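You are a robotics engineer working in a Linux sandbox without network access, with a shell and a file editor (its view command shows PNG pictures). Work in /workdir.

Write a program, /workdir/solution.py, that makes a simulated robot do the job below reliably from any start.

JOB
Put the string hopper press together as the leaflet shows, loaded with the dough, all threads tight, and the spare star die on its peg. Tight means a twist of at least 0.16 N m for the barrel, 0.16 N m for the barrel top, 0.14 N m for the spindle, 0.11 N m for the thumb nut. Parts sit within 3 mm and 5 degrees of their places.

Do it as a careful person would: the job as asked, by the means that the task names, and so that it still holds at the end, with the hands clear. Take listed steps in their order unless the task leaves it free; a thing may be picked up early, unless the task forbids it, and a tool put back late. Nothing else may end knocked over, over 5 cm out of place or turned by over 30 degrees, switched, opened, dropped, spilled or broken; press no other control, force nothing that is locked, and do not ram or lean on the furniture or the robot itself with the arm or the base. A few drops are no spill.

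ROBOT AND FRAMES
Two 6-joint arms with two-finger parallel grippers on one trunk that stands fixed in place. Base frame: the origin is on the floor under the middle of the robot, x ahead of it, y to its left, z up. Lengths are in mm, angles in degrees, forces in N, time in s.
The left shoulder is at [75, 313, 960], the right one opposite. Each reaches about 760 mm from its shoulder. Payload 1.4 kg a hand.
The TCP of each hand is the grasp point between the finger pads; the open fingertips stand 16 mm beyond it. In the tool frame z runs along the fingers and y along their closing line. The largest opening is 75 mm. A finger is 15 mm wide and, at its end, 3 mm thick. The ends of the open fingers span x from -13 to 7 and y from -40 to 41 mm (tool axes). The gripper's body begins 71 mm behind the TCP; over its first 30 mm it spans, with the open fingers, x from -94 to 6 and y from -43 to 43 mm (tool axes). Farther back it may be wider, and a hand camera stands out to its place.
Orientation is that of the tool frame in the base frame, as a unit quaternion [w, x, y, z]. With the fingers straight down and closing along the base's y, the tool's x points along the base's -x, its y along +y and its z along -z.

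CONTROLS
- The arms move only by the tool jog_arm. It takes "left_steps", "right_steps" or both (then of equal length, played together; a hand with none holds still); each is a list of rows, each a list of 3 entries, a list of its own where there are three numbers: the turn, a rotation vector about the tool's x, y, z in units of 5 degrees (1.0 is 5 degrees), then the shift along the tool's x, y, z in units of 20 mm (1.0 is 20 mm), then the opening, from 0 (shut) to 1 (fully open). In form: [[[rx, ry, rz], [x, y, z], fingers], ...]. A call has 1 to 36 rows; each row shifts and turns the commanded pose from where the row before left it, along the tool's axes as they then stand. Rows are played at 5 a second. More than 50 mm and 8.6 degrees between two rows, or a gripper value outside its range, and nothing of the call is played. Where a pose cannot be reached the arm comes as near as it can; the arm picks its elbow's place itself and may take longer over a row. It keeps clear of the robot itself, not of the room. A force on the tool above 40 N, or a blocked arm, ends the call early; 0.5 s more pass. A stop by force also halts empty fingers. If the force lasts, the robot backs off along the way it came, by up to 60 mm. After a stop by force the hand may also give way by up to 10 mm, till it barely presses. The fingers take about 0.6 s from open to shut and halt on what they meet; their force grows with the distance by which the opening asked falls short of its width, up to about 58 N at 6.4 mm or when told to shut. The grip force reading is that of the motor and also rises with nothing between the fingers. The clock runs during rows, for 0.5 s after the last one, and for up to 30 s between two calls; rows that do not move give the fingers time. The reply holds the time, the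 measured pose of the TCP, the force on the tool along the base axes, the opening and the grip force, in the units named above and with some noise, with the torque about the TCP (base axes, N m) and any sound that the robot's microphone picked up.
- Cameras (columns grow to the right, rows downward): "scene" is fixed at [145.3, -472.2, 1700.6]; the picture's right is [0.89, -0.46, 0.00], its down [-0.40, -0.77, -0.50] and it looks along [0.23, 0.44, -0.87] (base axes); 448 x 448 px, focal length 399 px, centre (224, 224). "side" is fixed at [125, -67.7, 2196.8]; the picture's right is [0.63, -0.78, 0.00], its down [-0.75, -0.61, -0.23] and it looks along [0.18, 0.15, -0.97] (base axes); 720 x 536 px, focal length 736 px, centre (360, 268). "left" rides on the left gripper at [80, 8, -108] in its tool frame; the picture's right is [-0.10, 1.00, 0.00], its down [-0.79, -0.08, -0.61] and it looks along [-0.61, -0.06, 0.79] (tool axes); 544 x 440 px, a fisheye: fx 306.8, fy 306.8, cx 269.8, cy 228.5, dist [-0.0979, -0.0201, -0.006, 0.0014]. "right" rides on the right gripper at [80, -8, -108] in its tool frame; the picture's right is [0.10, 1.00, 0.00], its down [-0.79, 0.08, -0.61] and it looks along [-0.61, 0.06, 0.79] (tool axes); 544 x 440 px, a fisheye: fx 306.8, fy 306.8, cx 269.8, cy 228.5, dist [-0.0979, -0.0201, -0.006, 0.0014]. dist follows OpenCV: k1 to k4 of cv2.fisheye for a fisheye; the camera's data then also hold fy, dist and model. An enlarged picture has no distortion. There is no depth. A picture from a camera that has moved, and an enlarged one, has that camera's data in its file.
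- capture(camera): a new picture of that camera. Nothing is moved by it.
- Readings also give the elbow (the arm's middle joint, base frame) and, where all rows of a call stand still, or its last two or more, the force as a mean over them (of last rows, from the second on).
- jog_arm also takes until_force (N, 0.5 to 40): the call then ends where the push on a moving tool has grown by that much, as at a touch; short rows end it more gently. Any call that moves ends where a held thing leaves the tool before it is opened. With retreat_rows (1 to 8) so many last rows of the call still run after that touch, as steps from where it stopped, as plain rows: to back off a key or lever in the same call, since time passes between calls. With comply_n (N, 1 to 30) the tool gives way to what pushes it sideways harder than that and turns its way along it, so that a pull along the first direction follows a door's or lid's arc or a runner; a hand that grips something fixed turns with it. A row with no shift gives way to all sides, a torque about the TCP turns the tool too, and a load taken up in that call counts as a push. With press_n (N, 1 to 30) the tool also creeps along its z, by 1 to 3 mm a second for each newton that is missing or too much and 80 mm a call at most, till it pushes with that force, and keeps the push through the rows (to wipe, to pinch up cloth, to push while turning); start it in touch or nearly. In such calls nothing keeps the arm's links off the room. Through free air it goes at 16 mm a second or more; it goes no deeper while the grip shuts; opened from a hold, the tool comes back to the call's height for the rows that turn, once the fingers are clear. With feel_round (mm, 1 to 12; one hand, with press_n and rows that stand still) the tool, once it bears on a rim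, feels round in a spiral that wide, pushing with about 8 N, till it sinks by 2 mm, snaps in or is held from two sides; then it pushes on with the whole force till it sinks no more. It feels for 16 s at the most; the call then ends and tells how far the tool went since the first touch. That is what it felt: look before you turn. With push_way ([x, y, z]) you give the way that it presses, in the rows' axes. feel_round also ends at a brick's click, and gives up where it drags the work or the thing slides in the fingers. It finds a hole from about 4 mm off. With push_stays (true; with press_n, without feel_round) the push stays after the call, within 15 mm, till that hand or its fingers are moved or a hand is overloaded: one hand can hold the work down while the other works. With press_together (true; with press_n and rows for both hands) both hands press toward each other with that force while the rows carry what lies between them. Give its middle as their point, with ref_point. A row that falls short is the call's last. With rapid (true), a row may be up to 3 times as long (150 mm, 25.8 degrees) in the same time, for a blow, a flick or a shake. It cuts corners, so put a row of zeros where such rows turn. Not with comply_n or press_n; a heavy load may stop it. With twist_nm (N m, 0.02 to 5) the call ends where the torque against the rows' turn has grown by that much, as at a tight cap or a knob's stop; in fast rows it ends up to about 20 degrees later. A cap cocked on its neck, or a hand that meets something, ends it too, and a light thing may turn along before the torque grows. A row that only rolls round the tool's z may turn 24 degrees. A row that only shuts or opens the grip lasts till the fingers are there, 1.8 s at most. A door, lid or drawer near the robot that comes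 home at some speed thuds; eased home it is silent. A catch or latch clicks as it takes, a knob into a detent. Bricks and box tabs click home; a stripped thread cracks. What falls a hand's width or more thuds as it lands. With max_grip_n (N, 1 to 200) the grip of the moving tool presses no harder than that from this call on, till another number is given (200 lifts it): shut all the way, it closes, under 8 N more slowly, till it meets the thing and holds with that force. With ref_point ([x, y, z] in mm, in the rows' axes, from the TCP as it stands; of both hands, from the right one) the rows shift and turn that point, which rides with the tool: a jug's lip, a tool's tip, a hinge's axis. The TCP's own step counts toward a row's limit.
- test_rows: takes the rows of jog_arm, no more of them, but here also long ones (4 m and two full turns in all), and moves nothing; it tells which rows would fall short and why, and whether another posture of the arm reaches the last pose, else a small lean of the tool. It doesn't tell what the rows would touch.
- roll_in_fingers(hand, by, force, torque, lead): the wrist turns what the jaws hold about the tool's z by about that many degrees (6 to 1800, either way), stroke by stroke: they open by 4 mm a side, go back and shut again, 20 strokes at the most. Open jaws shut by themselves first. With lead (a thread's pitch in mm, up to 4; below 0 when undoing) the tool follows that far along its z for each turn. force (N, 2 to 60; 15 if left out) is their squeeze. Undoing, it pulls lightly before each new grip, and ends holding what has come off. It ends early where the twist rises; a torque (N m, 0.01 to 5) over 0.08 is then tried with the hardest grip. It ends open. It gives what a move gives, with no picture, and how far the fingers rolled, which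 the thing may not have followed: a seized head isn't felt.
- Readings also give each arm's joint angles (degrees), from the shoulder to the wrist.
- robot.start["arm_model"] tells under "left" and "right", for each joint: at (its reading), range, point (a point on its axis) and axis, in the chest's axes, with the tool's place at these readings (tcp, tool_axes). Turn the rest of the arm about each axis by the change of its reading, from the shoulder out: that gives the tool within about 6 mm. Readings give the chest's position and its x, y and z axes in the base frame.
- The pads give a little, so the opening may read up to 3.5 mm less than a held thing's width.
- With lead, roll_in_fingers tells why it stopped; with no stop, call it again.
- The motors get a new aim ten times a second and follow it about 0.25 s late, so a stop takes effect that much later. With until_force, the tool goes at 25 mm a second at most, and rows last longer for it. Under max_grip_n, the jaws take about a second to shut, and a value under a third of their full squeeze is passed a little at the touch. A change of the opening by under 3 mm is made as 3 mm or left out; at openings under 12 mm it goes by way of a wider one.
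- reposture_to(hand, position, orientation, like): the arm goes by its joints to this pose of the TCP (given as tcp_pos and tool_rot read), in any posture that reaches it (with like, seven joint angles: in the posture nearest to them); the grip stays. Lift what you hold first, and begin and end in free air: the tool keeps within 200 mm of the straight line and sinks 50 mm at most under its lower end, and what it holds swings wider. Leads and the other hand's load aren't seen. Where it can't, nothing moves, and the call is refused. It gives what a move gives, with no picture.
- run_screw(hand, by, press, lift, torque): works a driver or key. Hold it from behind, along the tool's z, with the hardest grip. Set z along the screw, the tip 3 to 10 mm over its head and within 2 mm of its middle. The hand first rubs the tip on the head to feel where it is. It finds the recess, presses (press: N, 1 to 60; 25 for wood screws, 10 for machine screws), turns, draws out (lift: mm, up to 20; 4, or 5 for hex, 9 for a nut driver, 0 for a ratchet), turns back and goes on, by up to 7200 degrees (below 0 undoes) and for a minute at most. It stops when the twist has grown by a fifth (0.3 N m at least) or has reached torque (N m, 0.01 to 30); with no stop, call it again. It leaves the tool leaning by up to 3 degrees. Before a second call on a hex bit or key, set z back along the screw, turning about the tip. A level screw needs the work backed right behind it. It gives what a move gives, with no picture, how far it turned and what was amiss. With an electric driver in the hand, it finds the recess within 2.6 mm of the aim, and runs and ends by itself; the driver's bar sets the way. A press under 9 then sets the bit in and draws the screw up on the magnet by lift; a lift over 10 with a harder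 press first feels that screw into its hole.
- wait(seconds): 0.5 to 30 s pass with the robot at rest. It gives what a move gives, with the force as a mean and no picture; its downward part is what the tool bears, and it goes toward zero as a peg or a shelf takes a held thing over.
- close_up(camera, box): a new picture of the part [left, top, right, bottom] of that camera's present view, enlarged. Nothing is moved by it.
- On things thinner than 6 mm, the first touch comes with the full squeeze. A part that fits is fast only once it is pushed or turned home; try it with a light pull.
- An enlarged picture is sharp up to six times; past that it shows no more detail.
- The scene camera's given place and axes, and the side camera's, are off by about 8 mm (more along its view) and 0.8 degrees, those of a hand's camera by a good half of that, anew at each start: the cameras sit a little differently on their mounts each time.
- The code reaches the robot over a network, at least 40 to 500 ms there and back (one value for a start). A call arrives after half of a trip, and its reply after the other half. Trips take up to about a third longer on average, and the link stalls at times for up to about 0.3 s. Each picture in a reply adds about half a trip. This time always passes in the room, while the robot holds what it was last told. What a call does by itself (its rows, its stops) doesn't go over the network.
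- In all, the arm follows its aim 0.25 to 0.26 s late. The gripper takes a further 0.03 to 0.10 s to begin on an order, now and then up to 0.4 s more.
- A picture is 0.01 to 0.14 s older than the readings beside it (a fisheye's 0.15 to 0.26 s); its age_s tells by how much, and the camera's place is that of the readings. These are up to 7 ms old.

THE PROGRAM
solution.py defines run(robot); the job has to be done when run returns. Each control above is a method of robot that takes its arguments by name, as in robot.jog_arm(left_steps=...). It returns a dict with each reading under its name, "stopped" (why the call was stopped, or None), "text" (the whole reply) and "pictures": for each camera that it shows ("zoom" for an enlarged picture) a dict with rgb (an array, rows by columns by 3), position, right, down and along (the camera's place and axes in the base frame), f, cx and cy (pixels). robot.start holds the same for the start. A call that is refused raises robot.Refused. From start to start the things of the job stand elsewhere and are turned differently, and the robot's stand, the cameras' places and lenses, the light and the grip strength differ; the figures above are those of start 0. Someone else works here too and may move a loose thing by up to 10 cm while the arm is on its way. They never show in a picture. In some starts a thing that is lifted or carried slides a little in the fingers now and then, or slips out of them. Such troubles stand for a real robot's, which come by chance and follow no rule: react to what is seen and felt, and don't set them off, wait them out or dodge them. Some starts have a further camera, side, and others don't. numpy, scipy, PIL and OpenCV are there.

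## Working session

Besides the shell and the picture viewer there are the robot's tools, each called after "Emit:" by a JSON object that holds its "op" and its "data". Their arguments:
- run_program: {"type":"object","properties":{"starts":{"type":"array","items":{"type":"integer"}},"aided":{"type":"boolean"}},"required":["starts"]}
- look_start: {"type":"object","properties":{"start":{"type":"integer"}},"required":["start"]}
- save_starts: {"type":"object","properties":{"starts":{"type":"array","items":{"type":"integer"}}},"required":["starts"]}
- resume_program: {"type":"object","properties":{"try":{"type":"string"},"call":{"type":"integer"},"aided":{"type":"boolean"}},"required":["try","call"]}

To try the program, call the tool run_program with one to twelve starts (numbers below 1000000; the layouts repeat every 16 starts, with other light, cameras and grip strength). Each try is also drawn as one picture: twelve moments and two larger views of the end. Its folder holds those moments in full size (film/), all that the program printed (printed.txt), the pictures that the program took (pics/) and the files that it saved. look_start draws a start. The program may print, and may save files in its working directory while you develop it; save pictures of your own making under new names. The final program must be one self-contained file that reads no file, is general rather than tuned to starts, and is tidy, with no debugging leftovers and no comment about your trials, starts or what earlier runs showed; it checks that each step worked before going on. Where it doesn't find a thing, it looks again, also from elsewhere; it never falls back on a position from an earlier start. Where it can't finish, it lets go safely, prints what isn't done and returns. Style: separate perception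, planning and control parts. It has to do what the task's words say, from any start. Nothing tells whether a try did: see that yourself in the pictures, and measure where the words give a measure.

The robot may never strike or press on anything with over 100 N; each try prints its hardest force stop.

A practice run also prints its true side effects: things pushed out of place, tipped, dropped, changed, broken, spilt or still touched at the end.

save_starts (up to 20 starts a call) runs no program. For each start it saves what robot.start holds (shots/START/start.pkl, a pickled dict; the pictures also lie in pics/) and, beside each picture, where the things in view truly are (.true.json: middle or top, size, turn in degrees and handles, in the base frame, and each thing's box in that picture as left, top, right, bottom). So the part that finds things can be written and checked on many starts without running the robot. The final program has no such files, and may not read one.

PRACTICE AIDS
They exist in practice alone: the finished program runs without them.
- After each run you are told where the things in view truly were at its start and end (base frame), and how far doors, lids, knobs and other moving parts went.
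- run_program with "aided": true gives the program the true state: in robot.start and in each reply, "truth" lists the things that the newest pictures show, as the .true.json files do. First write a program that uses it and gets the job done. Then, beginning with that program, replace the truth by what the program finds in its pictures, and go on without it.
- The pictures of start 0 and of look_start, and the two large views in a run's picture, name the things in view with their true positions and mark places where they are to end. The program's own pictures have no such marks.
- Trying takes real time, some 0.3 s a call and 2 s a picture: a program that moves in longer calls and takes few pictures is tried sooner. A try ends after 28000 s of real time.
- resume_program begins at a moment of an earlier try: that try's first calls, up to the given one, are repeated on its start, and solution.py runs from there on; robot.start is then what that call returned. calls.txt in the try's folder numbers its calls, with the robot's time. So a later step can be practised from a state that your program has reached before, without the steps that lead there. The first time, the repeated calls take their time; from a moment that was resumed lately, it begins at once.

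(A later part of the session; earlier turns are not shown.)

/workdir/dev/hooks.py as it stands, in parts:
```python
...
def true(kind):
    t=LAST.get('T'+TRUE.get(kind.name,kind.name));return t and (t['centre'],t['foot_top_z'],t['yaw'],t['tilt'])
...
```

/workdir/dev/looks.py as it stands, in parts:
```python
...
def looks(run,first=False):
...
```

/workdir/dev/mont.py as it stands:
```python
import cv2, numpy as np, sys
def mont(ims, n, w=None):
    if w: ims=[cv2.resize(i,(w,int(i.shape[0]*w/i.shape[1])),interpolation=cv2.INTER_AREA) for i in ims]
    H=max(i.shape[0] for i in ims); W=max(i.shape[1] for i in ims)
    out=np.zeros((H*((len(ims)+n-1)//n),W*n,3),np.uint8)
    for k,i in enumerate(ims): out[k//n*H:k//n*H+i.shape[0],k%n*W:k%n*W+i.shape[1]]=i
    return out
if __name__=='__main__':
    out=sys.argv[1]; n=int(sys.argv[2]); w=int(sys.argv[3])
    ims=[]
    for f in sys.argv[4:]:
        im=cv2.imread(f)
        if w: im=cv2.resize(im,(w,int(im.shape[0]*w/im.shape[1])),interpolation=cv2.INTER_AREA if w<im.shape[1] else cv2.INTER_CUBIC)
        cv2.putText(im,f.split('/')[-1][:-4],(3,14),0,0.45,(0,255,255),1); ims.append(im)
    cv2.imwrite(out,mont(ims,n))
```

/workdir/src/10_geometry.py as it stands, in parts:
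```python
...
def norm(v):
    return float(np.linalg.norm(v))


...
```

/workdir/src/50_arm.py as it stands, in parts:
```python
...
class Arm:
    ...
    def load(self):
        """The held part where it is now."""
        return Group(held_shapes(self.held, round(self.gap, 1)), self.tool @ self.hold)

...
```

View /workdir/runs/048_start6/v0032.jpg

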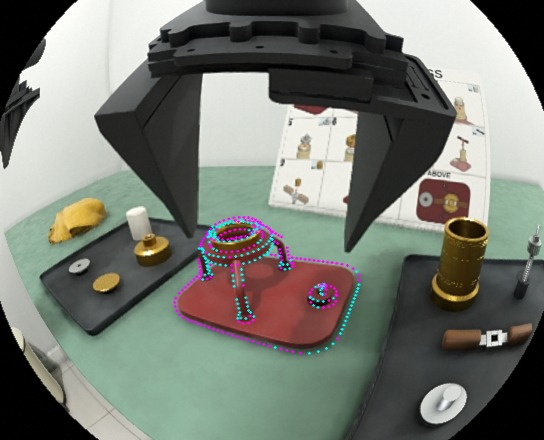

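```bash
cd /workdir/runs/048_start6; awk -F'[][]' '$2>=1 && $2<=31' dev.log | cut -c1-130 | sed 's/ sd .*//' ; cd ../049_start6; python3 - <<'E'
import json,numpy as np
np.set_printoptions(precision=2,suppress=True,linewidth=170)
for l in open('raw.log'):
    n,s,who,raw,p,q,o,j=json.loads(l);raw=np.array(raw)[[0,1,3,4,5,6]]
    print(n,who[:12],raw,'fine-raw',np.array(j)-raw,'ord-raw',np.array(o)-raw)
E
```

```text
[1] l follow<travel t7 tip [303.8 413.2 950.4] lag [-0.44 -0.31  0.27 -0.37 -0.69 -0.55] mv [-49.69  -6.71  19.04 -22.85  -0.12 -2
[2] r follow<travel t10 tip [ 303.7 -414.4  950.5] lag [ 0.19 -0.67  0.64 -0.69 -0.45  0.36] mv [  3.74  -5.75  10.6  -14.44  -0.9
[3] l follow<travel t13 tip [430.7 142.2 884.1] lag [ 0.38  0.61 -0.64 -0.56  0.2   0.15] mv [ 47.88  31.71 -25.02  -6.22  -1.09  
[4] fit fit_camera_mount sup 0.68 d [-0.12 -3.66  1.74  0.22  0.03 -0.19]
[4] fit fit_camera_mount sup 1.00 d [-1.14 -4.96  2.87  0.18 -0.09 -0.15]
[5] fit fix_hand sup 0.96 d [ 9.17  1.27 -7.73 -1.26  3.53  0.06]
[6] fit fix_hand sup 0.94 d [-0.08  0.5   1.85  0.05 -0.01  0.12]
[7] l follow<travel t21 tip [456.5 109.5 892.3] lag [-0.21  0.57  0.01 -0.12  0.38  0.15] mv [ -1.52  18.63 -23.21  14.09   2.51  
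[8] fit fix_hand sup 0.96 d [ 1.99 -1.53  8.18  0.2   0.19  0.18]
[9] l follow<travel t24 tip [373.2 165.6 900.8] lag [-0.06 -0.85  0.62 -0.45 -0.38 -0.2 ] mv [ -1.37 -51.98  71.62 -48.41  -3.61 -
[10] fit fix_hand sup 0.96 d [ 5.77 -2.97 -4.2   0.15 -0.08 -0.31]
[11] l follow<travel t29 tip [517.4 148.5 870.1] lag [ 0.12  1.42 -1.43  0.79 -0.24 -0.54] mv [  1.26  60.45 -88.97  57.28  -4.57 
[12] fit fix_hand sup 0.95 d [-3.56  2.72  0.58 -0.03  0.35  0.4 ]
[13] l follow<travel t33 tip [399.4 203.5 890.8] lag [-0.38 -0.62  0.45 -0.55  0.17  0.27] mv [ -4.67 -57.16  85.33 -56.5    0.29 
[14] fit fix_hand sup 0.96 d [ 1.9   0.13 -0.53  0.13 -0.21 -0.37]
[15] l follow<travel t36 tip [384.9 174.6 965.2] lag [ 0.08  0.89 -0.97  0.62  0.15  0.28] mv [  4.69  21.65 -48.07  53.1    4.   
[17] l follow<travel t40 tip [435.4 413.1 972.6] lag [-0.34  0.97 -1.   -0.15 -0.56 -0.25] mv [-37.75   7.21 -11.69   0.55   0.54 
[18] CLAIMS star die 0.92(12) brass die 0.77(15) barrel 0.30(23) dough 0.76(16) piston 0.30(707) barrel top 0.82(16) spindle 0.21(
[19] l follow<travel t43 tip [302.6 414.2 957.2] lag [-0.23 -0.59  0.44 -0.51 -0.28  0.24] mv [ -8.59 -28.79  40.06 -11.52   0.2  
[20] r follow<travel t48 tip [456.4  60.8 884.3] lag [ 0.25  0.96 -0.38 -0.27  0.48  0.07] mv [ 67.03  57.97 -69.72   1.92  -1.15 
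[21] fit fit_camera_mount sup 0.99 d [-0.22  5.88 -0.31  0.14 -0.09 -0.03]
[22] fit fix_hand sup 0.36 d [-25.25   0.22  -9.66  -0.93   2.1    0.19]
[22] fit fix_hand sup 0.96 d [  5.38  11.11 -19.65  -1.72   5.64   5.84]
[22] fit fix_hand sup 0.96 d [-22.42 -33.47 -19.66  -2.33   5.69  -3.37]
[23] fit fix_hand sup 0.95 d [ 2.03 -0.39 -0.31  0.07 -0.05 -0.13]
[24] r follow<travel t56 tip [497.5  59.8 843.7] lag [-0.31  0.59  0.09 -0.18 -0.7  -0.45] mv [ -8.99  -0.1   14.35 -12.87 -19.55 
[25] fit fix_hand sup 0.96 d [ 2.17  2.01 -2.97 -0.53  0.84 -0.1 ]
[26] r follow<travel t58 tip [435.    6.4 876.2] lag [ 0.31 -0.86 -1.15 -0.47  0.79  0.4 ] mv [  4.55 -27.13  39.27 -17.65  15.92 
[27] fit fix_hand sup 0.96 d [ 1.5  -0.79 -2.23  0.37 -0.13  0.12]
[28] r follow<travel t62 tip [457.2 109.7 844.3] lag [ 0.11  0.78 -0.1   0.53  0.3   0.22] mv [  8.24  36.24 -60.54  32.85  18.22 
[29] fit fix_hand sup 0.94 d [-0.45 -0.43 -2.1  -0.09 -0.2  -0.05]
[30] r follow<travel t65 tip [397.8  29.9 863.7] lag [-0.29 -0.91 -2.17  0.46 -0.52 -0.12] mv [ -5.74 -38.58  67.22 -37.74 -14.   
[31] fit fix_hand sup 0.16 d [ 0.8   2.71  3.56  0.38 -0.24  0.09]
[31] fit fix_hand sup 0.17 d [ 8.34  6.25  1.74  0.11 -0.14 -2.33]
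[31] fit fix_hand sup 0.26 d [23.98 22.04  5.41  0.37 -0.49 -0.42]
[31] fit fix_hand sup 0.20 d [23.    1.89  1.58  0.14 -0.13  0.15]
[31] fit fix_hand sup 0.19 d [12.66  4.86  1.85  0.1  -0.2   0.65]
[31] fit fix_hand sup 0.20 d [21.44  0.66  1.11  0.02 -0.18 -1.5 ]
[31] fit fix_hand sup 0.18 d [21.73  1.01  1.83  0.13 -0.18 -2.03]
114 follow<trave [ 46.8  61.2  31.   81.3  72.9 -48.6] fine-raw [ 0.04  0.02  0.07 -0.08 -0.04  0.17] ord-raw [-0.09 -0.34  0.55 -1.28 -0.57 -0.33]
116 run<run [ 46.7  61.2  31.7  81.2  72.9 -48.6] fine-raw [ 0.04 -0.02  0.12 -0.08 -0.03  0.07] ord-raw [ 0.01 -0.34 -0.15 -1.18 -0.57 -0.33]
117 run<run [ 46.7  61.2  31.7  81.2  72.9 -48.6] fine-raw [ 0.03 -0.08  0.25 -0.14 -0.03  0.06] ord-raw [ 0.01 -0.34 -0.15 -1.18 -0.57 -0.33]
118 run<run [ 46.7  61.2  31.8  81.2  72.9 -48.6] fine-raw [ 0.04  0.17 -0.29  0.16 -0.03  0.05] ord-raw [ 0.01 -0.34 -0.25 -1.18 -0.57 -0.33]
119 run<run [ 46.7  61.2  31.8  81.2  72.9 -48.6] fine-raw [ 0.03  0.11 -0.17  0.1  -0.03  0.05] ord-raw [ 0.01 -0.34 -0.25 -1.18 -0.57 -0.33]
120 run<run [ 46.7  61.2  31.8  81.2  72.9 -48.6] fine-raw [ 0.04  0.06 -0.04  0.02 -0.03  0.05] ord-raw [ 0.01 -0.34 -0.25 -1.18 -0.57 -0.33]
121 run<run [ 46.7  61.2  31.8  81.2  72.9 -48.6] fine-raw [ 0.04  0.05  0.   -0.01 -0.03  0.05] ord-raw [ 0.01 -0.34 -0.25 -1.18 -0.57 -0.33]
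122 relax<run [ 46.8  61.2  32.1  81.3  72.9 -48.5] fine-raw [ 0.02  0.36 -0.77  0.5  -0.02 -0.04] ord-raw [-0.06 -1.07 -0.87 -0.02 -0.36  0.05]
123 relax<run [ 46.8  61.6  31.5  82.2  73.  -48.5] fine-raw [ 0.1   0.14 -0.21  0.13  0.02  0.02] ord-raw [ 0.02 -1.16 -0.73 -0.28 -0.44  0.06]
124 relax<run [ 46.7  61.7  30.5  83.3  73.  -48.6] fine-raw [ 0.06  0.22 -0.37  0.15  0.    0.04] ord-raw [ 0.2  -1.07  0.23 -0.79 -0.3   0.23]
125 run<run [ 46.7  61.9  30.4  83.4  73.  -48.6] fine-raw [ 0.05 -0.08  0.08 -0.07  0.02  0.1 ] ord-raw [ 0.06 -1.08 -0.83  0.24 -0.32  0.15]
126 run<run [ 46.7  61.9  30.4  83.4  73.  -48.6] fine-raw [ 0.04 -0.13  0.17 -0.11  0.02  0.09] ord-raw [ 0.06 -1.08 -0.83  0.24 -0.32  0.15]
127 run<run [ 46.7  61.9  30.4  83.4  73.  -48.6] fine-raw [ 0.04 -0.14  0.21 -0.14  0.02  0.09] ord-raw [ 0.06 -1.08 -0.83  0.24 -0.32  0.15]
128 run<run [ 46.7  61.9  30.4  83.4  73.  -48.6] fine-raw [ 0.04 -0.14  0.21 -0.14  0.02  0.09] ord-raw [ 0.06 -1.08 -0.83  0.24 -0.32  0.15]
```

```bash
cd /workdir/runs/048_start6; ls pics | sed -n 1,60p | tr '\n' ' '; python3 - <<'E'
import pickle,numpy as np
np.set_printoptions(precision=2,suppress=True,linewidth=170)
f=open('looks.pkl','rb')
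while True:
    try: d=pickle.load(f)
    except EOFError: break
    if 20<d['n']<40: print(d['n'],d['side'],np.array(d['position']),d['pose'][:3,3],d['pose'][:3,3]-d['position'],d['stand'][:3,3], d['truth'].get('press stand',{}).get('centre'),d['truth'].get('press stand',{}).get('yaw'))
E
grep "^\[30\]\|^\[28\]\|^\[33\]" dev.log | cut -c1-260; sed -n 28,34p calls.txt
```

```text
000_left.json 000_left.png 000_right.json 000_right.png 000_scene.json 000_scene.png 000_side.json 000_side.png 006_zoom.json 006_zoom.png 007_left.json 007_left.png 008_zoom.json 008_zoom.png 011_zoom.json 011_zoom.png 013_zoom.json 013_zoom.png 016_zoom.json 016_zoom.png 018_zoom.json 018_zoom.png 021_left.json 021_left.png 023_left.json 023_left.png 027_zoom.json 027_zoom.png 029_right.json 029_right.png 030_zoom.json 030_zoom.png 033_zoom.json 033_zoom.png 035_zoom.json 035_zoom.png 038_zoom.json 038_zoom.png 040_zoom.json 040_zoom.png 041_right.json 041_right.png 044_right.json 044_right.png 046_right.json 046_right.png 050_zoom.json 050_zoom.png 057_zoom.json 057_zoom.png 076_zoom.json 076_zoom.png 078_zoom.json 078_zoom.png 083_zoom.json 083_zoom.png 085_zoom.json 085_zoom.png 091_zoom.json 091_zoom.png 21 right [377.7 -23.4 974.3] [377.88 -24.25 974.24] [ 0.18 -0.85 -0.06] [512.19 143.35 727.19] [500.0, 110.0, 761.0] 93.0
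21 right [377.7 -23.4 974.3] [378.27 -29.98 974.88] [ 0.57 -6.58  0.58] [512.19 143.35 727.19] [500.0, 110.0, 761.0] 93.0
22 right [377.7 -23.4 974.2] [378.27 -29.98 974.88] [ 0.57 -6.58  0.68] [512.19 143.35 727.19] [500.0, 110.0, 761.0] 93.0
22 right [377.7 -23.4 974.2] [385.29 -14.54 977.61] [7.59 8.86 3.41] [511.49 142.75 729.66] [500.0, 110.0, 761.0] 93.0
23 right [377.7 -23.3 974.1] [385.29 -14.54 977.61] [7.59 8.76 3.51] [511.49 142.75 729.66] [500.0, 110.0, 761.0] 93.0
23 right [377.7 -23.3 974.1] [376.94  -7.14 979.97] [-0.76 16.16  5.87] [505.6  149.45 731.81] [500.0, 110.0, 761.0] 93.0
25 right [466.7 -96.2 899.7] [476.81 -72.21 912.24] [10.11 23.99 12.54] [505.6  149.45 731.81] [500.0, 110.0, 761.0] 93.0
25 right [466.7 -96.2 899.7] [475.13 -75.73 909.47] [ 8.43 20.47  9.77] [507.97 149.85 728.53] [500.0, 110.0, 761.0] 93.0
27 right [ 364.4 -125.9  941.1] [ 373.78 -110.45  947.94] [ 9.38 15.45  6.84] [507.97 149.85 728.53] [500.0, 110.0, 761.0] 93.0
27 right [ 364.4 -125.9  941.1] [ 375.41 -108.98  948.31] [11.01 16.92  7.21] [510.77 149.15 724.65] [500.0, 110.0, 761.0] 93.0
29 right [336.2  61.  924.9] [333.56  75.19 922.13] [-2.64 14.19 -2.77] [510.77 149.15 724.65] [500.0, 110.0, 761.0] 93.0
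29 right [336.2  61.  924.9] [333.82  75.4  926.  ] [-2.38 14.4   1.1 ] [509.94 149.13 725.93] [500.0, 110.0, 761.0] 93.0
31 right [284.1 -56.  931.7] [286.68 -44.72 931.64] [ 2.58 11.28 -0.06] [509.94 149.13 725.93] [500.0, 110.0, 761.0] 93.0
32 right [285.9 -54.9 933.2] [286.68 -44.72 931.64] [ 0.78 10.18 -1.56] [509.94 149.13 725.93] [500.0, 110.0, 761.0] 93.0
32 right [285.9 -54.9 933.2] [286.92 -44.54 932.01] [ 1.02 10.36 -1.19] [496.01 135.13 725.7 ] [500.0, 110.0, 761.0] 93.0
34 right [ 287.8  -58.5 1035.6] [ 289.01  -42.5  1033.88] [ 1.21 16.   -1.72] [496.01 135.13 725.7 ] [500.0, 110.0, 761.0] 93.0
36 right [ 362.5 -212.8 1068.8] [ 369.35 -198.2  1071.85] [ 6.85 14.6   3.05] [496.01 135.13 725.7 ] [500.0, 110.0, 761.0] 93.0
39 left [398.9 166.8 936.5] [411.21 179.53 932.73] [12.31 12.73 -3.77] [496.01 135.13 725.7 ] [500.0, 110.0, 761.0] 93.0
39 left [398.9 166.8 936.5] [410.93 179.21 932.85] [12.03 12.41 -3.65] [510.06 149.38 725.73] [500.0, 110.0, 761.0] 93.0
[28] r follow<travel t62 tip [457.2 109.7 844.3] lag [ 0.11  0.78 -0.1   0.53  0.3   0.22] mv [  8.24  36.24 -60.54  32.85  18.22  58.92] gap 75.0 0.0 f [2.5 1.9 1.1] m [-0.08, 0.08, 0.08]
[30] r follow<travel t65 tip [397.8  29.9 863.7] lag [-0.29 -0.91 -2.17  0.46 -0.52 -0.12] mv [ -5.74 -38.58  67.22 -37.74 -14.   -14.12] gap 75.0 0.0 f [ 1.9  2.9 -2.6] m [-0.02, -0.06, -0.1]
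[33] r follow<travel t72 tip [352.5  59.1 943.4] lag [ 0.21  0.58 -0.53  0.51 -0.63 -0.41] mv [  7.78   5.67 -31.05  35.49  -1.81 -23.74] gap 75.0 0.0 f [-3.6 -4.9 -1.9] m [0.01, -0.09, -0.06]
28 62.4 s jog_arm
29 62.6 s close_up
30 65.3 s jog_arm
31 65.5 s close_up
32 66.7 s capture
33 71.7 s jog_arm
34 72.0 s capture
```

```bash
cd /workdir/runs; python3 - <<'E'
import re,glob,numpy as np
for f in sorted(glob.glob('048_start*/dev.log')):
    g={}
    for l in open(f):
        m=re.match(r'\[(\d+)\] fit fix_hand sup ([\d.]+)',l)
        if m: g.setdefault(int(m[1]),[]).append(float(m[2]))
    best=np.array([max(v) for v in g.values()])
    print(f,len(best),np.percentile(best,[5,25,50]).round(2),'low:',[(k,max(v)) for k,v in g.items() if max(v)<0.8][:25])
E
grep "WATCH\|TROUBLE\|TEXT" 048_start9/dev.log | cut -c1-170 | tail -32
```

```text
048_start1/dev.log 218 [0.89 0.93 0.94] low: []
048_start10/dev.log 57 [0.86 0.91 0.92] low: [(53, 0.28), (78, 0.55)]
048_start4/dev.log 93 [0.88 0.92 0.94] low: [(57, 0.37)]
048_start6/dev.log 37 [0.56 0.94 0.95] low: [(31, 0.26), (32, 0.63), (237, 0.19), (238, 0.72)]
048_start8/dev.log 10 [0.3  0.51 0.95] low: [(24, 0.35), (25, 0.26), (26, 0.36)]
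048_start9/dev.log 39 [0.89 0.91 0.92] low: []
[125] WATCH place barrel est z 75.2 off [ 1. -1.] z 75 yaw -43 tilt 0 stand [341.  95.] -103 
[128] WATCH see_thread barrel est z 75.2 off [ 1. -1.] z 75 yaw -43 tilt 0 stand [341.  95.] -103 
[146] WATCH see_thread barrel est z 70.3 off [ 1. -1.] z 72 yaw 35 tilt 0 stand [341.  95.] -103 
[181] WATCH tighten barrel est z 69.1 off [ 1. -1.] z 70 yaw 104 tilt 0 stand [341.  95.] -103 True
[184] WATCH confirm barrel est z 70.0 off [ 1. -1.] z 70 yaw 104 tilt 0 stand [341.  95.] -103 
[185] WATCH screw_home barrel est z 70.0 off [ 1. -1.] z 70 yaw 104 tilt 0 stand [341.  95.] -103 
[185] WATCH fit barrel est z 70.0 off [ 1. -1.] z 70 yaw 104 tilt 0 stand [341.  95.] -103 
[192] WATCH take dough  off [152. 357.] z 4 yaw 147 tilt 0 stand [341.  95.] -103 
[194] WATCH bring dough  off [-1.  1.] z 152 yaw 92 tilt 0 stand [341.  95.] -103 
[215] WATCH put_in dough  off [-2. -3.] z 110 yaw 91 tilt 3 stand [341.  95.] -103 
[217] WATCH place dough est z 82.0 off [-0. -3.] z 82 yaw 90 tilt 0 stand [341.  95.] -103 
[218] WATCH confirm dough est z 82.0 off [-0. -3.] z 82 yaw 90 tilt 0 stand [341.  95.] -103 
[218] WATCH fit dough est z 82.0 off [-0. -3.] z 82 yaw 90 tilt 0 stand [341.  95.] -103 
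[225] WATCH take piston  off [  -8. -169.] z 20 yaw 22 tilt 1 stand [341.  95.] -103 
[227] WATCH bring piston  off [ 1. -3.] z 159 yaw 36 tilt 1 stand [341.  95.] -103 
[235] WATCH put_in piston  off [-0. -1.] z 135 yaw 36 tilt 0 stand [341.  95.] -103 
[237] WATCH place piston est z 136.0 off [-0. -1.] z 136 yaw 36 tilt 0 stand [341.  95.] -103 
[238] WATCH confirm piston est z 136.0 off [-0. -1.] z 136 yaw 36 tilt 0 stand [341.  95.] -103 
[238] WATCH fit piston est z 136.0 off [-0. -1.] z 136 yaw 36 tilt 0 stand [341.  95.] -103 
[246] TROUBLE take barrel top the fingers did not close on the barrel top ([457.0, 347.0, 742.0], [724.0, 760.0], -108.0, 0)
[249] WATCH step_back None  None 
[256] TROUBLE take barrel top the fingers did not close on the barrel top ([458.0, 348.0, 742.0], [724.0, 760.0], -109.0, 0)
[259] WATCH step_back None  None 
[265] TROUBLE take barrel top the fingers did not close on the barrel top ([458.0, 348.0, 742.0], [724.0, 760.0], -110.0, 0)
[268] WATCH step_back None  None 
[279] TROUBLE take barrel top the fingers did not close on the barrel top ([458.0, 349.0, 742.0], [724.0, 760.0], -112.0, 0)
[282] WATCH step_back None  None 
[290] TROUBLE take barrel top the fingers did not close on the barrel top ([459.0, 350.0, 742.0], [724.0, 760.0], -113.0, 0)
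[293] WATCH step_back None  None 
[304] TROUBLE take barrel top the fingers did not close on the barrel top ([460.0, 351.0, 742.0], [724.0, 760.0], -115.0, 0)
[304] TROUBLE fit barrel top the fingers did not close on the barrel top ([460.0, 351.0, 742.0], [724.0, 760.0], -115.0, 0)
[307] WATCH step_back None  None 
```

```bash
cd /workdir/runs/048_start9; awk -F'[][]' '$2>=239 && $2<=266' dev.log | cut -c1-200 | sed 's/ sd .*//; s/ m \[.*//'; python3 /workdir/dev/mont.py /tmp/m.png 2 1100 v0245.jpg v0255.jpg; ls v02[45]*
```

```text
[239] r follow<travel t442 tip [ 306.5 -413.9  947.8] lag [-0.21 -1.04  1.02 -0.8  -0.3   0.02] mv [-80.11 -51.4   62.37 -10.3    1.01  -1.62] gap 26.2 0.1 f [ 4.6 -1.4  2. ]
[240] l follow<travel t445 tip [465.8 356.4 776.5] lag [ 0.4   0.75 -0.71 -0.44 -0.04 -0.16] mv [ 16.71  40.42 -16.36 -24.23  -0.69  -1.29] gap 74.8 0.0 f [-7.3 -0.4  1.4]
[241] fit fix_part sup 0.85 d [-4.33 -4.13 -4.85 -0.14  0.   -0.  ]
[242] l settle<take t446 tip [463.5 350.6 776.9] lag [-0.06  0.09 -0.1   0.58 -0.38 -0.13] mv [ 0.06 -0.09  0.1   0.64 -1.57  0.13] gap 74.8 0.1 f [-0.8 -0.1  0.3]
[243] l follow<slide t449 tip [461.3 349.6 727.3] lag [ 0.1   0.42  0.66 -0.64  0.44  0.46] mv [ 0.78  5.19  3.71 -9.2   1.76  0.22] gap 74.8 0.1 f [-1.3  1.   2.4]
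[244] l settle<take t450 tip [462.5 349.9 727.2] lag [ 0.04 -0.04  0.08 -0.41  0.54 -0.09] mv [-0.04  0.04 -0.08 -0.2  -0.01  0.09] gap 74.8 0.0 f [-0.9  0.3  1.1]
[245] fit fix_part sup 0.97 d [ 0.29  0.01  0.24 -0.11 -0.09 -0.  ]
[246] l set_gap<grip t456 tip [463.9 348.4 727.3] lag [-0.13 -0.06  0.13 -0.23  0.8   0.54] mv [ 0.17  0.02 -0.05 -0.18 -0.26 -0.63] gap 63.1 36.1 f [0.7 0.5 0.7]
[246] TROUBLE take barrel top the fingers did not close on the barrel top ([457.0, 347.0, 742.0], [724.0, 760.0], -108.0, 0)
[247] l relax<step_back t457 tip [464.2 347.9 727.2] lag [-0.05  0.03 -0.07  0.15  0.14  0.4 ] mv [ 0.05 -0.03  0.07 -0.15 -0.14 -0.4 ] gap 63.1 35.1 f [-2.1  0.9  0.9]
[248] l set_gap<step_back t459 tip [464.2 347.9 727.3] lag [ 0.01  0.03 -0.06  0.13  0.25  0.34] mv [-0.06 -0.01 -0.01  0.02 -0.11  0.07] gap 73.1 0.1 f [0.3 0.4 0.2]
[249] l follow<slide t461 tip [457.9 347.  753.9] lag [-0.08 -0.98 -0.    0.9  -0.02 -0.08] mv [ 0.02 -4.43  1.    3.54  0.01  0.01] gap 73.1 0.1 f [ 5.7  1.2 -2.6]
[249] WATCH step_back None  None 
[250] l follow<travel t463 tip [461.7 349.5 768.6] lag [-0.26 -1.07 -0.95  0.94  0.32  0.11] mv [-0.13 -0.75 -2.58  3.54  0.64  1.1 ] gap 73.1 0.0 f [-0.4 -0.1 -3. ]
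[251] fit fix_part sup 0.89 d [ 0.76  0.32  0.29 -0.   -0.09 -0.  ]
[252] l follow<slide t465 tip [462.7 349.2 727.5] lag [-0.19  0.52  0.18 -0.23  0.06 -0.31] mv [ 0.01  5.17  1.54 -6.71 -0.12 -0.1 ] gap 73.1 0.1 f [ 0.4 -0.   2.5]
[253] l settle<take t466 tip [466.  350.1 727.2] lag [-0.12 -0.07  0.05  0.16  0.33  0.02] mv [ 0.12  0.07 -0.05 -0.72  0.44 -0.02] gap 73.1 0.0 f [ 1.4  1.  -0.1]
[254] l settle<take t467 tip [463.4 350.3 726.8] lag [-0.2  -0.12  0.02  0.34  0.25 -0.04] mv [0.08 0.05 0.04 0.48 0.37 0.06] gap 73.1 0.1 f [-0.9  0.3 -0.4]
[255] fit fix_part sup 0.97 d [-0.01 -1.5  -0.59  0.01 -0.01  0.  ]
[256] l set_gap<grip t474 tip [464. 350. 727.] lag [-0.12  0.06 -0.25  0.76  0.77  0.71] mv [-0.08 -0.18  0.27 -0.41 -0.52 -0.75] gap 63.1 36.0 f [ 3.4  1.  -0. ]
[256] TROUBLE take barrel top the fingers did not close on the barrel top ([458.0, 348.0, 742.0], [724.0, 760.0], -109.0, 0)
[257] l relax<step_back t475 tip [464.3 348.6 727.1] lag [-0.15 -0.11  0.23 -0.24  0.11  0.19] mv [ 0.15  0.11 -0.23  0.24 -0.11 -0.19] gap 63.1 35.5 f [2.2 0.5 0.9]
[258] l set_gap<step_back t476 tip [464.2 348.8 727.1] lag [-0.12 -0.09  0.2  -0.23  0.12  0.21] mv [-0.03 -0.01  0.03 -0.01 -0.   -0.03] gap 73.1 0.0 f [1.7 0.3 0. ]
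[259] l follow<slide t478 tip [457.9 347.5 753.7] lag [-0.08 -0.99 -0.1   0.88 -0.01  0.04] mv [ 0.08 -4.42  0.99  3.55  0.01 -0.03] gap 73.1 0.1 f [ 6.2  1.1 -2.9]
[259] WATCH step_back None  None 
[260] l follow<travel t480 tip [462.8 348.3 768.2] lag [-0.32 -1.36 -0.47  0.52 -0.14  0.4 ] mv [-0.17 -0.35 -3.24  4.05 -0.07  0.75] gap 73.1 0.1 f [ 1.  -0.1 -3.6]
[261] fit fix_part sup 0.89 d [ 0.42  1.45  0.42 -0.12 -0.08 -0.  ]
[262] l follow<slide t482 tip [464.  348.9 727.6] lag [-0.37  0.23  0.95 -0.82 -0.09 -0.13] mv [-0.06  5.12  1.42 -6.54 -0.01 -0.06] gap 73.1 0.0 f [-1.4 -0.7  2.8]
[263] l settle<take t483 tip [463.8 351.2 728. ] lag [ 0.01  0.13 -0.15  0.16  0.21  0.05] mv [-0.01 -0.13  0.15 -0.16  0.68 -0.05] gap 73.1 0.0 f [ 4.   0.4 -0.9]
[264] fit fix_part sup 0.97 d [ 0.02  0.58 -0.08 -0.13 -0.12 -0.  ]
[265] l set_gap<grip t490 tip [464.5 349.4 727.9] lag [-0.13  0.03  0.01  0.09  0.58  0.57] mv [ 0.14  0.1  -0.16  0.07 -0.36 -0.52] gap 63.1 36.3 f [-2.4  0.1  0.9]
[265] TROUBLE take barrel top the fingers did not close on the barrel top ([458.0, 348.0, 742.0], [724.0, 760.0], -110.0, 0)
[266] l relax<step_back t491 tip [464.9 348.6 728. ] lag [-0.13  0.05 -0.05  0.12  0.01  0.22] mv [ 0.13 -0.05  0.05 -0.12 -0.01 -0.22] gap 63.1 36.3 f [-0.9  1.3 -0.4]
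v0241.jpg
v0245.jpg
v0251.jpg
v0255.jpg
```

View /tmp/m.png

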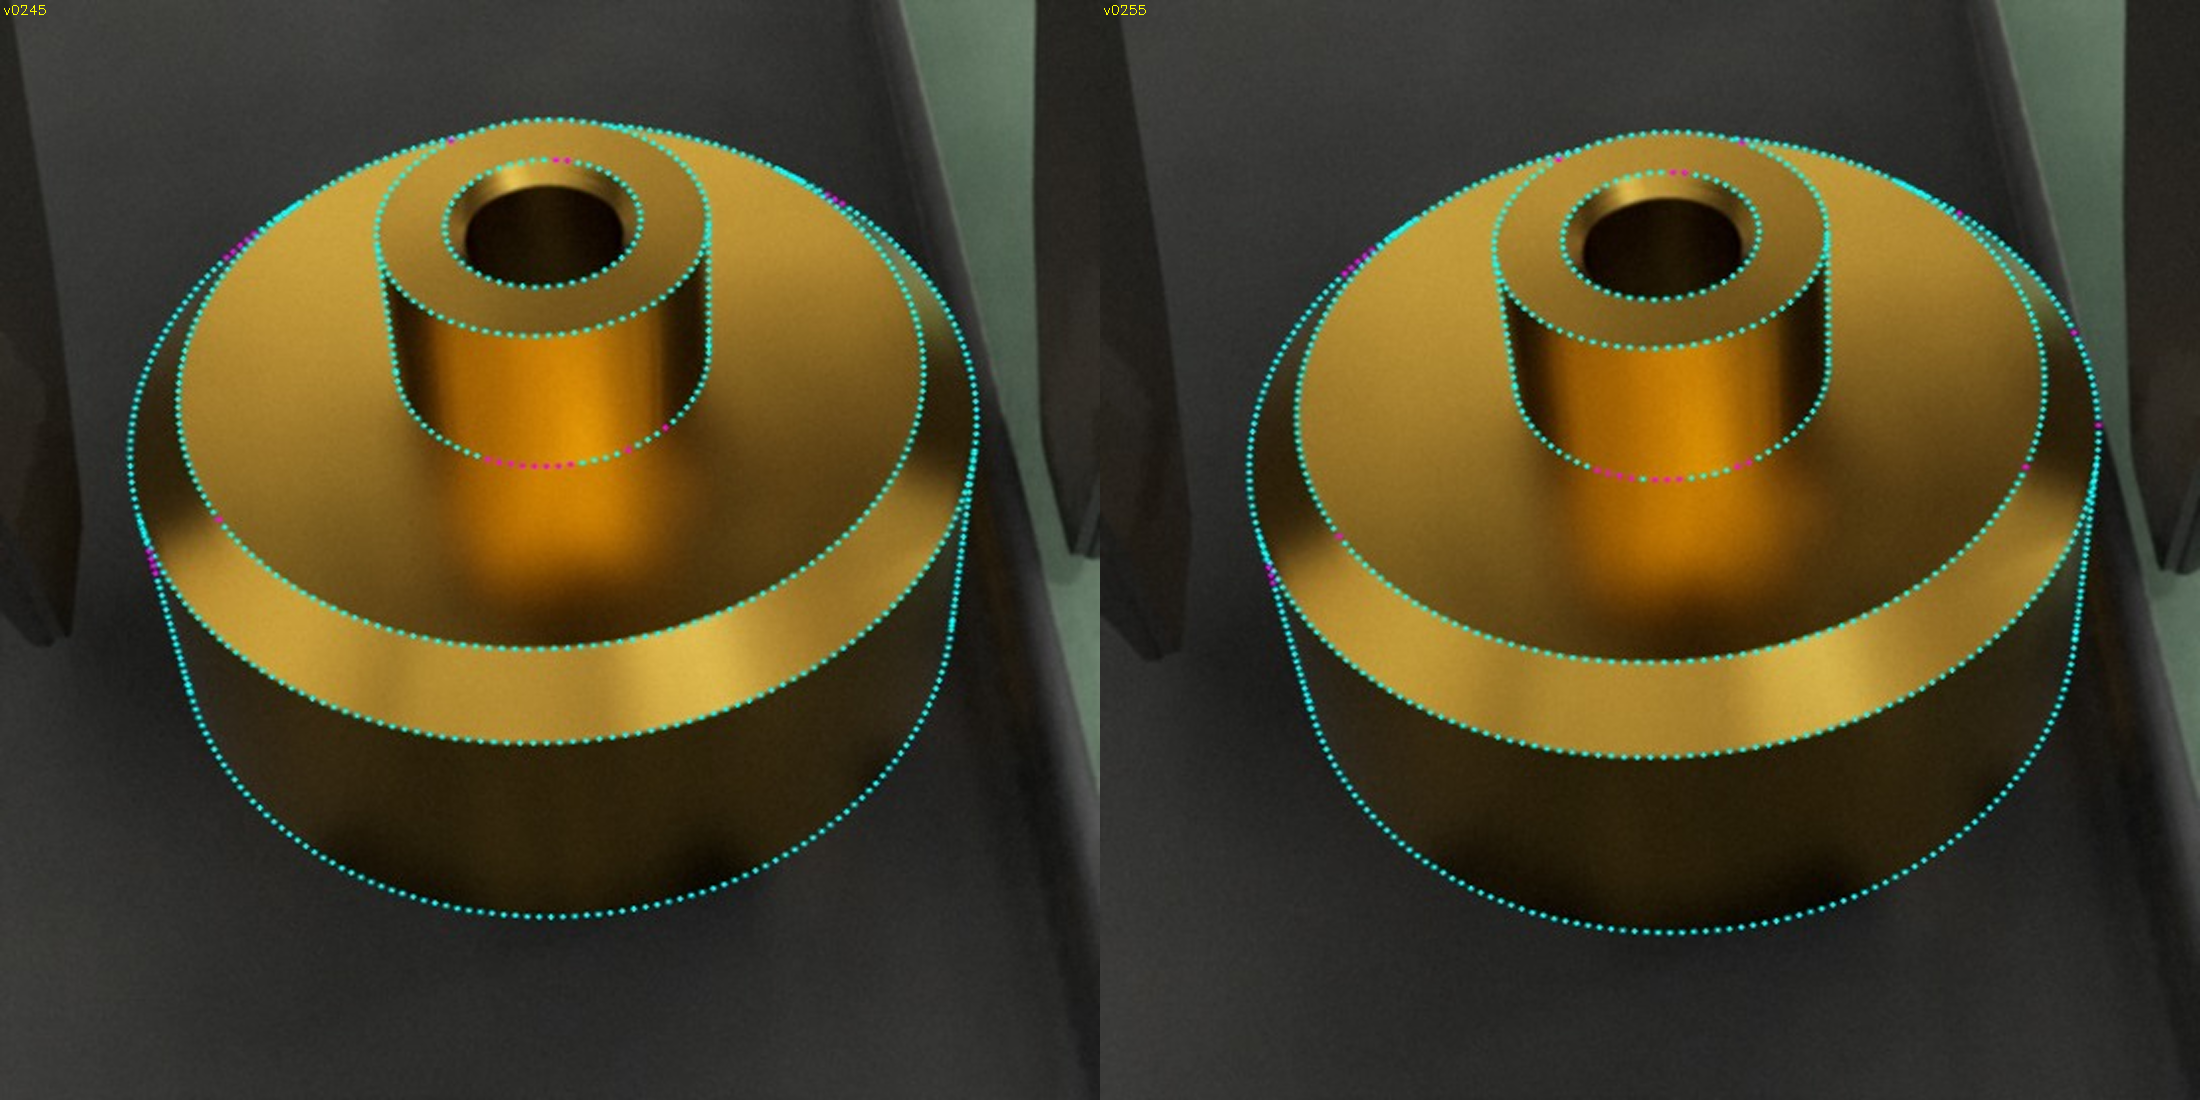

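```bash
cd /workdir; ls shots | tr '\n' ' '; python3 - <<'E'
import json,glob,numpy as np
for s in range(16):
    T={};trays={}
    for f in glob.glob(f'shots/{s}/pics/*.true.json'):
        d=json.load(open(f));d=d if isinstance(d,list) else d.get('things',d)
        for t in d:
            if t['name']=='parts tray': trays[tuple(t['centre'])]=t
            else: T[t['name']]=t
    if s==0: print(list(trays.values()))
    out=[]
    for n in ('star die','brass die','dough roll','barrel top','barrel','piston','spindle','cross handle','thumb nut'):
        if n not in T or not trays: continue
        c=np.array(T[n]['centre'][:2]);tr=min(trays.values(),key=lambda t:np.linalg.norm(c-t['centre'][:2]))
        a=np.radians(tr['yaw']);d=c-tr['centre'][:2];out.append('%s(%d,%d)'%(n[:2]+n[-1],d@[np.cos(a),np.sin(a)],d@[-np.sin(a),np.cos(a)]))
    print(s,*out)
E
grep "CLAIMS" runs/048_start9/dev.log | cut -c1-200;python3 - <<'E'
import pickle,numpy as np
f=open('/workdir/runs/048_start9/looks.pkl','rb');last=None
while True:
    try: d=pickle.load(f)
    except EOFError: break
    c=d['truth'].get('barrel top',{}).get('centre')
    if c!=last: print(d['n'],c);last=c
E
```

```text
0 1 10 11 12 13 14 15 2 3 4 5 6 7 8 9 [{'name': 'parts tray', 'centre': [512.0, 376.0, 727.0], 'size': [260.0, 300.0, 14.0], 'yaw': -93.0, 'tilt': 0, 'foot_top_z': [720.0, 734.0], 'box': [71, 153, 254, 320]}, {'name': 'parts tray', 'centre': [484.0, -162.0, 733.0], 'size': [260.0, 300.0, 26.0], 'yaw': -83.0, 'tilt': 0, 'foot_top_z': [720.0, 746.0], 'box': [-18, 169, 42, 299]}]
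0 ste(-44,-65) bre(59,-64) dol(-44,54) bap(36,80) bal(-59,79) pin(-59,-74) spe(45,80) cre(-10,0) tht(45,-74)
1 ste(-45,-64) bre(59,-65) dol(-20,13) bap(75,54) bal(-60,79) pin(-59,-74) spe(44,80) cre(-9,0) tht(45,-74)
2 ste(-44,-65) bre(60,-64) dol(-61,125) bap(32,87) bal(-60,79) pin(-59,-75) spe(44,80) cre(-9,0) tht(44,-74)
3 ste(-43,-65) bre(60,-64) dol(48,4) bap(38,93) bal(-60,79) pin(-58,-75) spe(44,80) cre(-10,0) tht(46,-74)
4 ste(-45,-64) bre(59,-65) dol(1,-1) bap(56,94) bal(-59,81) pin(-61,-74) spe(45,80) cre(-10,1) tht(43,-75)
5 ste(-44,-65) bre(60,-64) dol(-60,10) bap(32,3) bal(-60,79) pin(-59,-74) spe(44,80) cre(-9,0) tht(45,-74)
6 ste(-45,-65) bre(59,-66) dol(-31,84) bap(58,35) bal(-59,80) pin(-59,-73) spe(45,79) cre(-9,0) tht(45,-75)
7 ste(-45,-65) bre(59,-65) dol(-43,55) bap(24,78) bal(-59,80) pin(-59,-74) spe(45,80) cre(-9,0) tht(45,-74)
8 ste(-44,-64) bre(60,-65) dol(-57,126) bap(-32,33) bal(-60,80) pin(-60,-75) spe(43,80) cre(-10,0) tht(45,-74)
9 ste(-44,-64) bre(60,-64) dol(-5,69) bap(95,20) bal(-60,81) pin(-61,-74) spe(45,79) cre(-10,0) tht(43,-74)
10 ste(-45,-65) bre(59,-65) dol(-72,75) bap(74,110) bal(-60,80) pin(-59,-74) spe(44,80) cre(-9,0) tht(45,-74)
11 ste(-45,-65) bre(59,-65) dol(-73,56) bap(31,50) bal(-60,79) pin(-59,-75) spe(44,80) cre(-9,0) tht(45,-74)
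12 ste(-45,-65) bre(59,-65) dol(-60,93) bap(60,54) bal(-59,81) pin(-60,-74) spe(45,80) cre(-10,0) tht(43,-74)
13 ste(-44,-64) bre(60,-64) dol(-58,31) bap(74,108) bal(-59,79) pin(-60,-75) spe(45,79) cre(-9,0) tht(44,-75)
14 ste(-44,-65) bre(60,-65) dol(-18,6) bap(43,82) bal(-59,80) pin(-60,-74) spe(45,80) cre(-9,0) tht(44,-74)
15 ste(-45,-65) bre(59,-65) dol(-23,44) bap(59,54) bal(-59,80) pin(-59,-75) spe(45,80) cre(-10,0) tht(44,-75)
[18] CLAIMS star die 0.86(14) brass die 0.74(14) barrel 0.35(14) dough 0.71(11) barrel top 0.64(12) cross handle 0.21(371) thumb nut 0.30(466)
[35] CLAIMS star die 0.86(14) brass die 0.74(14) barrel 0.87(6) dough 0.71(11) piston 0.79(6) barrel top 0.64(12) spindle 0.64(6) cross handle 0.82(6) thumb nut 0.34(488)
[37] CLAIMS piston 0.79(6) star die 0.86(14) brass die 0.74(14) barrel 0.87(7) dough 0.71(11) barrel top 0.64(12) spindle 0.50(7) cross handle 0.73(7) thumb nut 0.34(488)
[39] CLAIMS star die 0.86(14) brass die 0.74(14) barrel 0.84(6) dough 0.71(11) piston 0.72(8) barrel top 0.64(12) spindle 0.63(6) cross handle 0.78(6) thumb nut 0.34(488)
[41] CLAIMS dough 0.71(11) star die 0.86(14) brass die 0.74(14) barrel 0.77(5) piston 0.91(5) barrel top 0.64(12) spindle 0.61(5) cross handle 0.77(5) thumb nut 0.83(5)
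4 [456.0, 348.0, 742.0]
251 [457.0, 347.0, 742.0]
261 [458.0, 348.0, 742.0]
284 [459.0, 349.0, 742.0]
295 [459.0, 350.0, 742.0]
```

```bash
cd /workdir/runs/048_start1; grep "WATCH\|TROUBLE\|TEXT\|CLAIMS" dev.log | cut -c1-170 | grep -v "see_thread\|step_back" | head -24; grep "WATCH\|TROUBLE\|TEXT" dev.log | cut -c1-170 | grep -v "see_thread\|step_back" | tail -24
```

```text
[18] CLAIMS star die 0.74(93) brass die 0.25(541) barrel 0.53(18) barrel top 0.78(10) cross handle 0.36(19) thumb nut 0.31(432)
[20] CLAIMS cross handle 0.36(19) star die 0.90(6) brass die 0.43(517) barrel 0.61(17) dough 0.73(7) barrel top 0.75(8) thumb nut 0.31(432)
[22] CLAIMS star die 0.90(6) brass die 0.78(9) barrel 0.61(17) dough 0.86(8) piston 0.20(18) barrel top 0.75(10) cross handle 0.36(19) thumb nut 0.31(432)
[39] CLAIMS star die 0.90(6) brass die 0.78(9) barrel 0.81(3) dough 0.86(8) piston 0.93(4) barrel top 0.75(10) spindle 0.42(2) cross handle 0.81(3) thumb nut 0.36(436)
[41] CLAIMS star die 0.90(6) brass die 0.78(9) dough 0.86(8) piston 0.93(4) barrel 0.80(2) barrel top 0.75(10) spindle 0.55(1) cross handle 0.81(3) thumb nut 0.36(436)
[43] CLAIMS star die 0.90(6) thumb nut 0.36(436) brass die 0.78(9) barrel 0.76(3) dough 0.86(8) piston 0.65(4) barrel top 0.75(10) spindle 0.58(2) cross handle 0.78(3)
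[45] CLAIMS star die 0.90(6) brass die 0.78(9) barrel 0.69(1) dough 0.86(8) piston 0.80(3) barrel top 0.75(10) spindle 0.47(5) cross handle 0.73(2) thumb nut 0.88(3)
[47] CLAIMS piston 0.80(3) thumb nut 0.88(3) star die 0.90(6) brass die 0.78(9) barrel 0.80(2) dough 0.86(8) barrel top 0.75(10) spindle 0.54(1) cross handle 0.73(2)
[48] WATCH prepare None  None 
[69] WATCH draw_stand_near None  None 
[78] WATCH take star die  off [-10. 254.] z 32 yaw 0 tilt 0 stand [320.   5.] -87 
[80] WATCH bring star die  off [0. 3.] z 42 yaw -80 tilt 0 stand [320.   5.] -87 
[86] WATCH put_in star die  off [-1. -0.] z 21 yaw -81 tilt 1 stand [320.   5.] -87 
[88] WATCH place star die est z 19.8 off [-1. -0.] z 20 yaw -81 tilt 0 stand [320.   5.] -87 
[89] WATCH confirm star die est z 19.8 off [-1. -0.] z 20 yaw -81 tilt 0 stand [320.   5.] -87 
[89] WATCH fit star die est z 19.8 off [-1. -0.] z 20 yaw -81 tilt 0 stand [320.   5.] -87 
[91] TROUBLE take brass die the brass die is not where it was ([312.0, 243.0, 735.0], [734.0, 737.0], -87.0, 0)
[96] CLAIMS brass die 0.30(482) piston 0.80(3) thumb nut 0.88(3) spindle 0.54(1) barrel 0.80(2) dough 0.65(2) barrel top 0.76(2) cross handle 0.73(2)
[98] CLAIMS piston 0.80(3) thumb nut 0.88(3) spindle 0.54(1) cross handle 0.73(2) brass die 0.33(512) barrel 0.60(3) dough 0.76(4) barrel top 0.75(3)
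[100] CLAIMS thumb nut 0.88(3) spindle 0.54(1) brass die 0.48(2) barrel 0.60(3) dough 0.87(3) piston 0.80(3) barrel top 0.83(1) cross handle 0.73(2)
[102] CLAIMS spindle 0.54(1) cross handle 0.73(2) brass die 0.52(3) barrel 0.60(3) dough 0.68(3) piston 0.80(3) barrel top 0.79(2) thumb nut 0.88(3)
[102] WATCH locate brass die  off [ -8. 238.] z 14 yaw 0 tilt 0 stand [320.   5.] -87 
[113] TROUBLE take brass die the fingers did not close on the brass die ([311.0, 248.0, 735.0], [734.0, 737.0], -93.0, 0)
[126] TEXT jog_arm stopped in row 3 (left hand): the held thing left the tool; the commanded pose is now the measured one ['stopped in row 3 (left hand): the held thing l
[486] WATCH tighten spindle est z 162.4 off [ 0. -0.] z 162 yaw 100 tilt 0 stand [320.   5.] -88 True
[489] WATCH confirm spindle est z 162.0 off [ 0. -0.] z 162 yaw 100 tilt 0 stand [320.   5.] -88 
[493] WATCH screw_home spindle est z 162.0 off [ 0. -0.] z 162 yaw 100 tilt 0 stand [320.   5.] -88 
[493] WATCH fit spindle est z 162.0 off [ 0. -0.] z 162 yaw 100 tilt 0 stand [320.   5.] -88 
[504] WATCH take cross handle  off [  58. -208.] z 19 yaw 1 tilt 1 stand [320.   5.] -88 
[506] WATCH bring cross handle  off [0. 2.] z 267 yaw -72 tilt 1 stand [320.   5.] -88 
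[621] TROUBLE put_in cross handle the cross handle does not go in ([317.0, 6.0, 974.0], [966.0, 982.0], -160.0, 2)
[621] TROUBLE place cross handle the cross handle does not go in ([317.0, 6.0, 974.0], [966.0, 982.0], -160.0, 2)
[625] WATCH bring cross handle  off [ 1. -3.] z 268 yaw 18 tilt 0 stand [320.   5.] -88 
[711] TROUBLE put_in cross handle the cross handle does not go in ([319.0, 5.0, 974.0], [966.0, 983.0], -70.0, 2)
[711] TROUBLE place cross handle the cross handle does not go in ([319.0, 5.0, 974.0], [966.0, 983.0], -70.0, 2)
[715] WATCH bring cross handle  off [-2.  2.] z 270 yaw -72 tilt 1 stand [320.   5.] -88 
[914] TROUBLE put_in cross handle the cross handle does not go in ([318.0, 4.0, 973.0], [966.0, 981.0], -160.0, 1)
[914] TROUBLE place cross handle the cross handle does not go in ([318.0, 4.0, 973.0], [966.0, 981.0], -160.0, 1)
[918] WATCH bring cross handle  off [ 2. -4.] z 270 yaw 18 tilt 0 stand [320.   5.] -88 
[1109] TROUBLE put_in cross handle the cross handle does not go in ([319.0, 3.0, 974.0], [964.0, 983.0], -70.0, 3)
[1109] TROUBLE place cross handle the cross handle does not go in ([319.0, 3.0, 974.0], [964.0, 983.0], -70.0, 3)
[1113] WATCH bring cross handle  off [-3.  1.] z 272 yaw -72 tilt 1 stand [320.   5.] -88 
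[1472] TROUBLE put_in cross handle the cross handle does not go in ([311.0, -3.0, 987.0], [975.0, 999.0], -161.0, 4)
[1472] TROUBLE place cross handle the cross handle does not go in ([311.0, -3.0, 987.0], [975.0, 999.0], -161.0, 4)
[1476] WATCH bring cross handle  off [-2. -5.] z 274 yaw 18 tilt 0 stand [320.   5.] -88 
[1882] TROUBLE put_in cross handle the cross handle does not go in ([310.0, -6.0, 988.0], [979.0, 997.0], -71.0, 3)
[1882] TROUBLE place cross handle the cross handle does not go in ([310.0, -6.0, 988.0], [979.0, 997.0], -71.0, 3)
[1882] TROUBLE fit cross handle the cross handle does not go in ([310.0, -6.0, 988.0], [979.0, 997.0], -71.0, 3)
```

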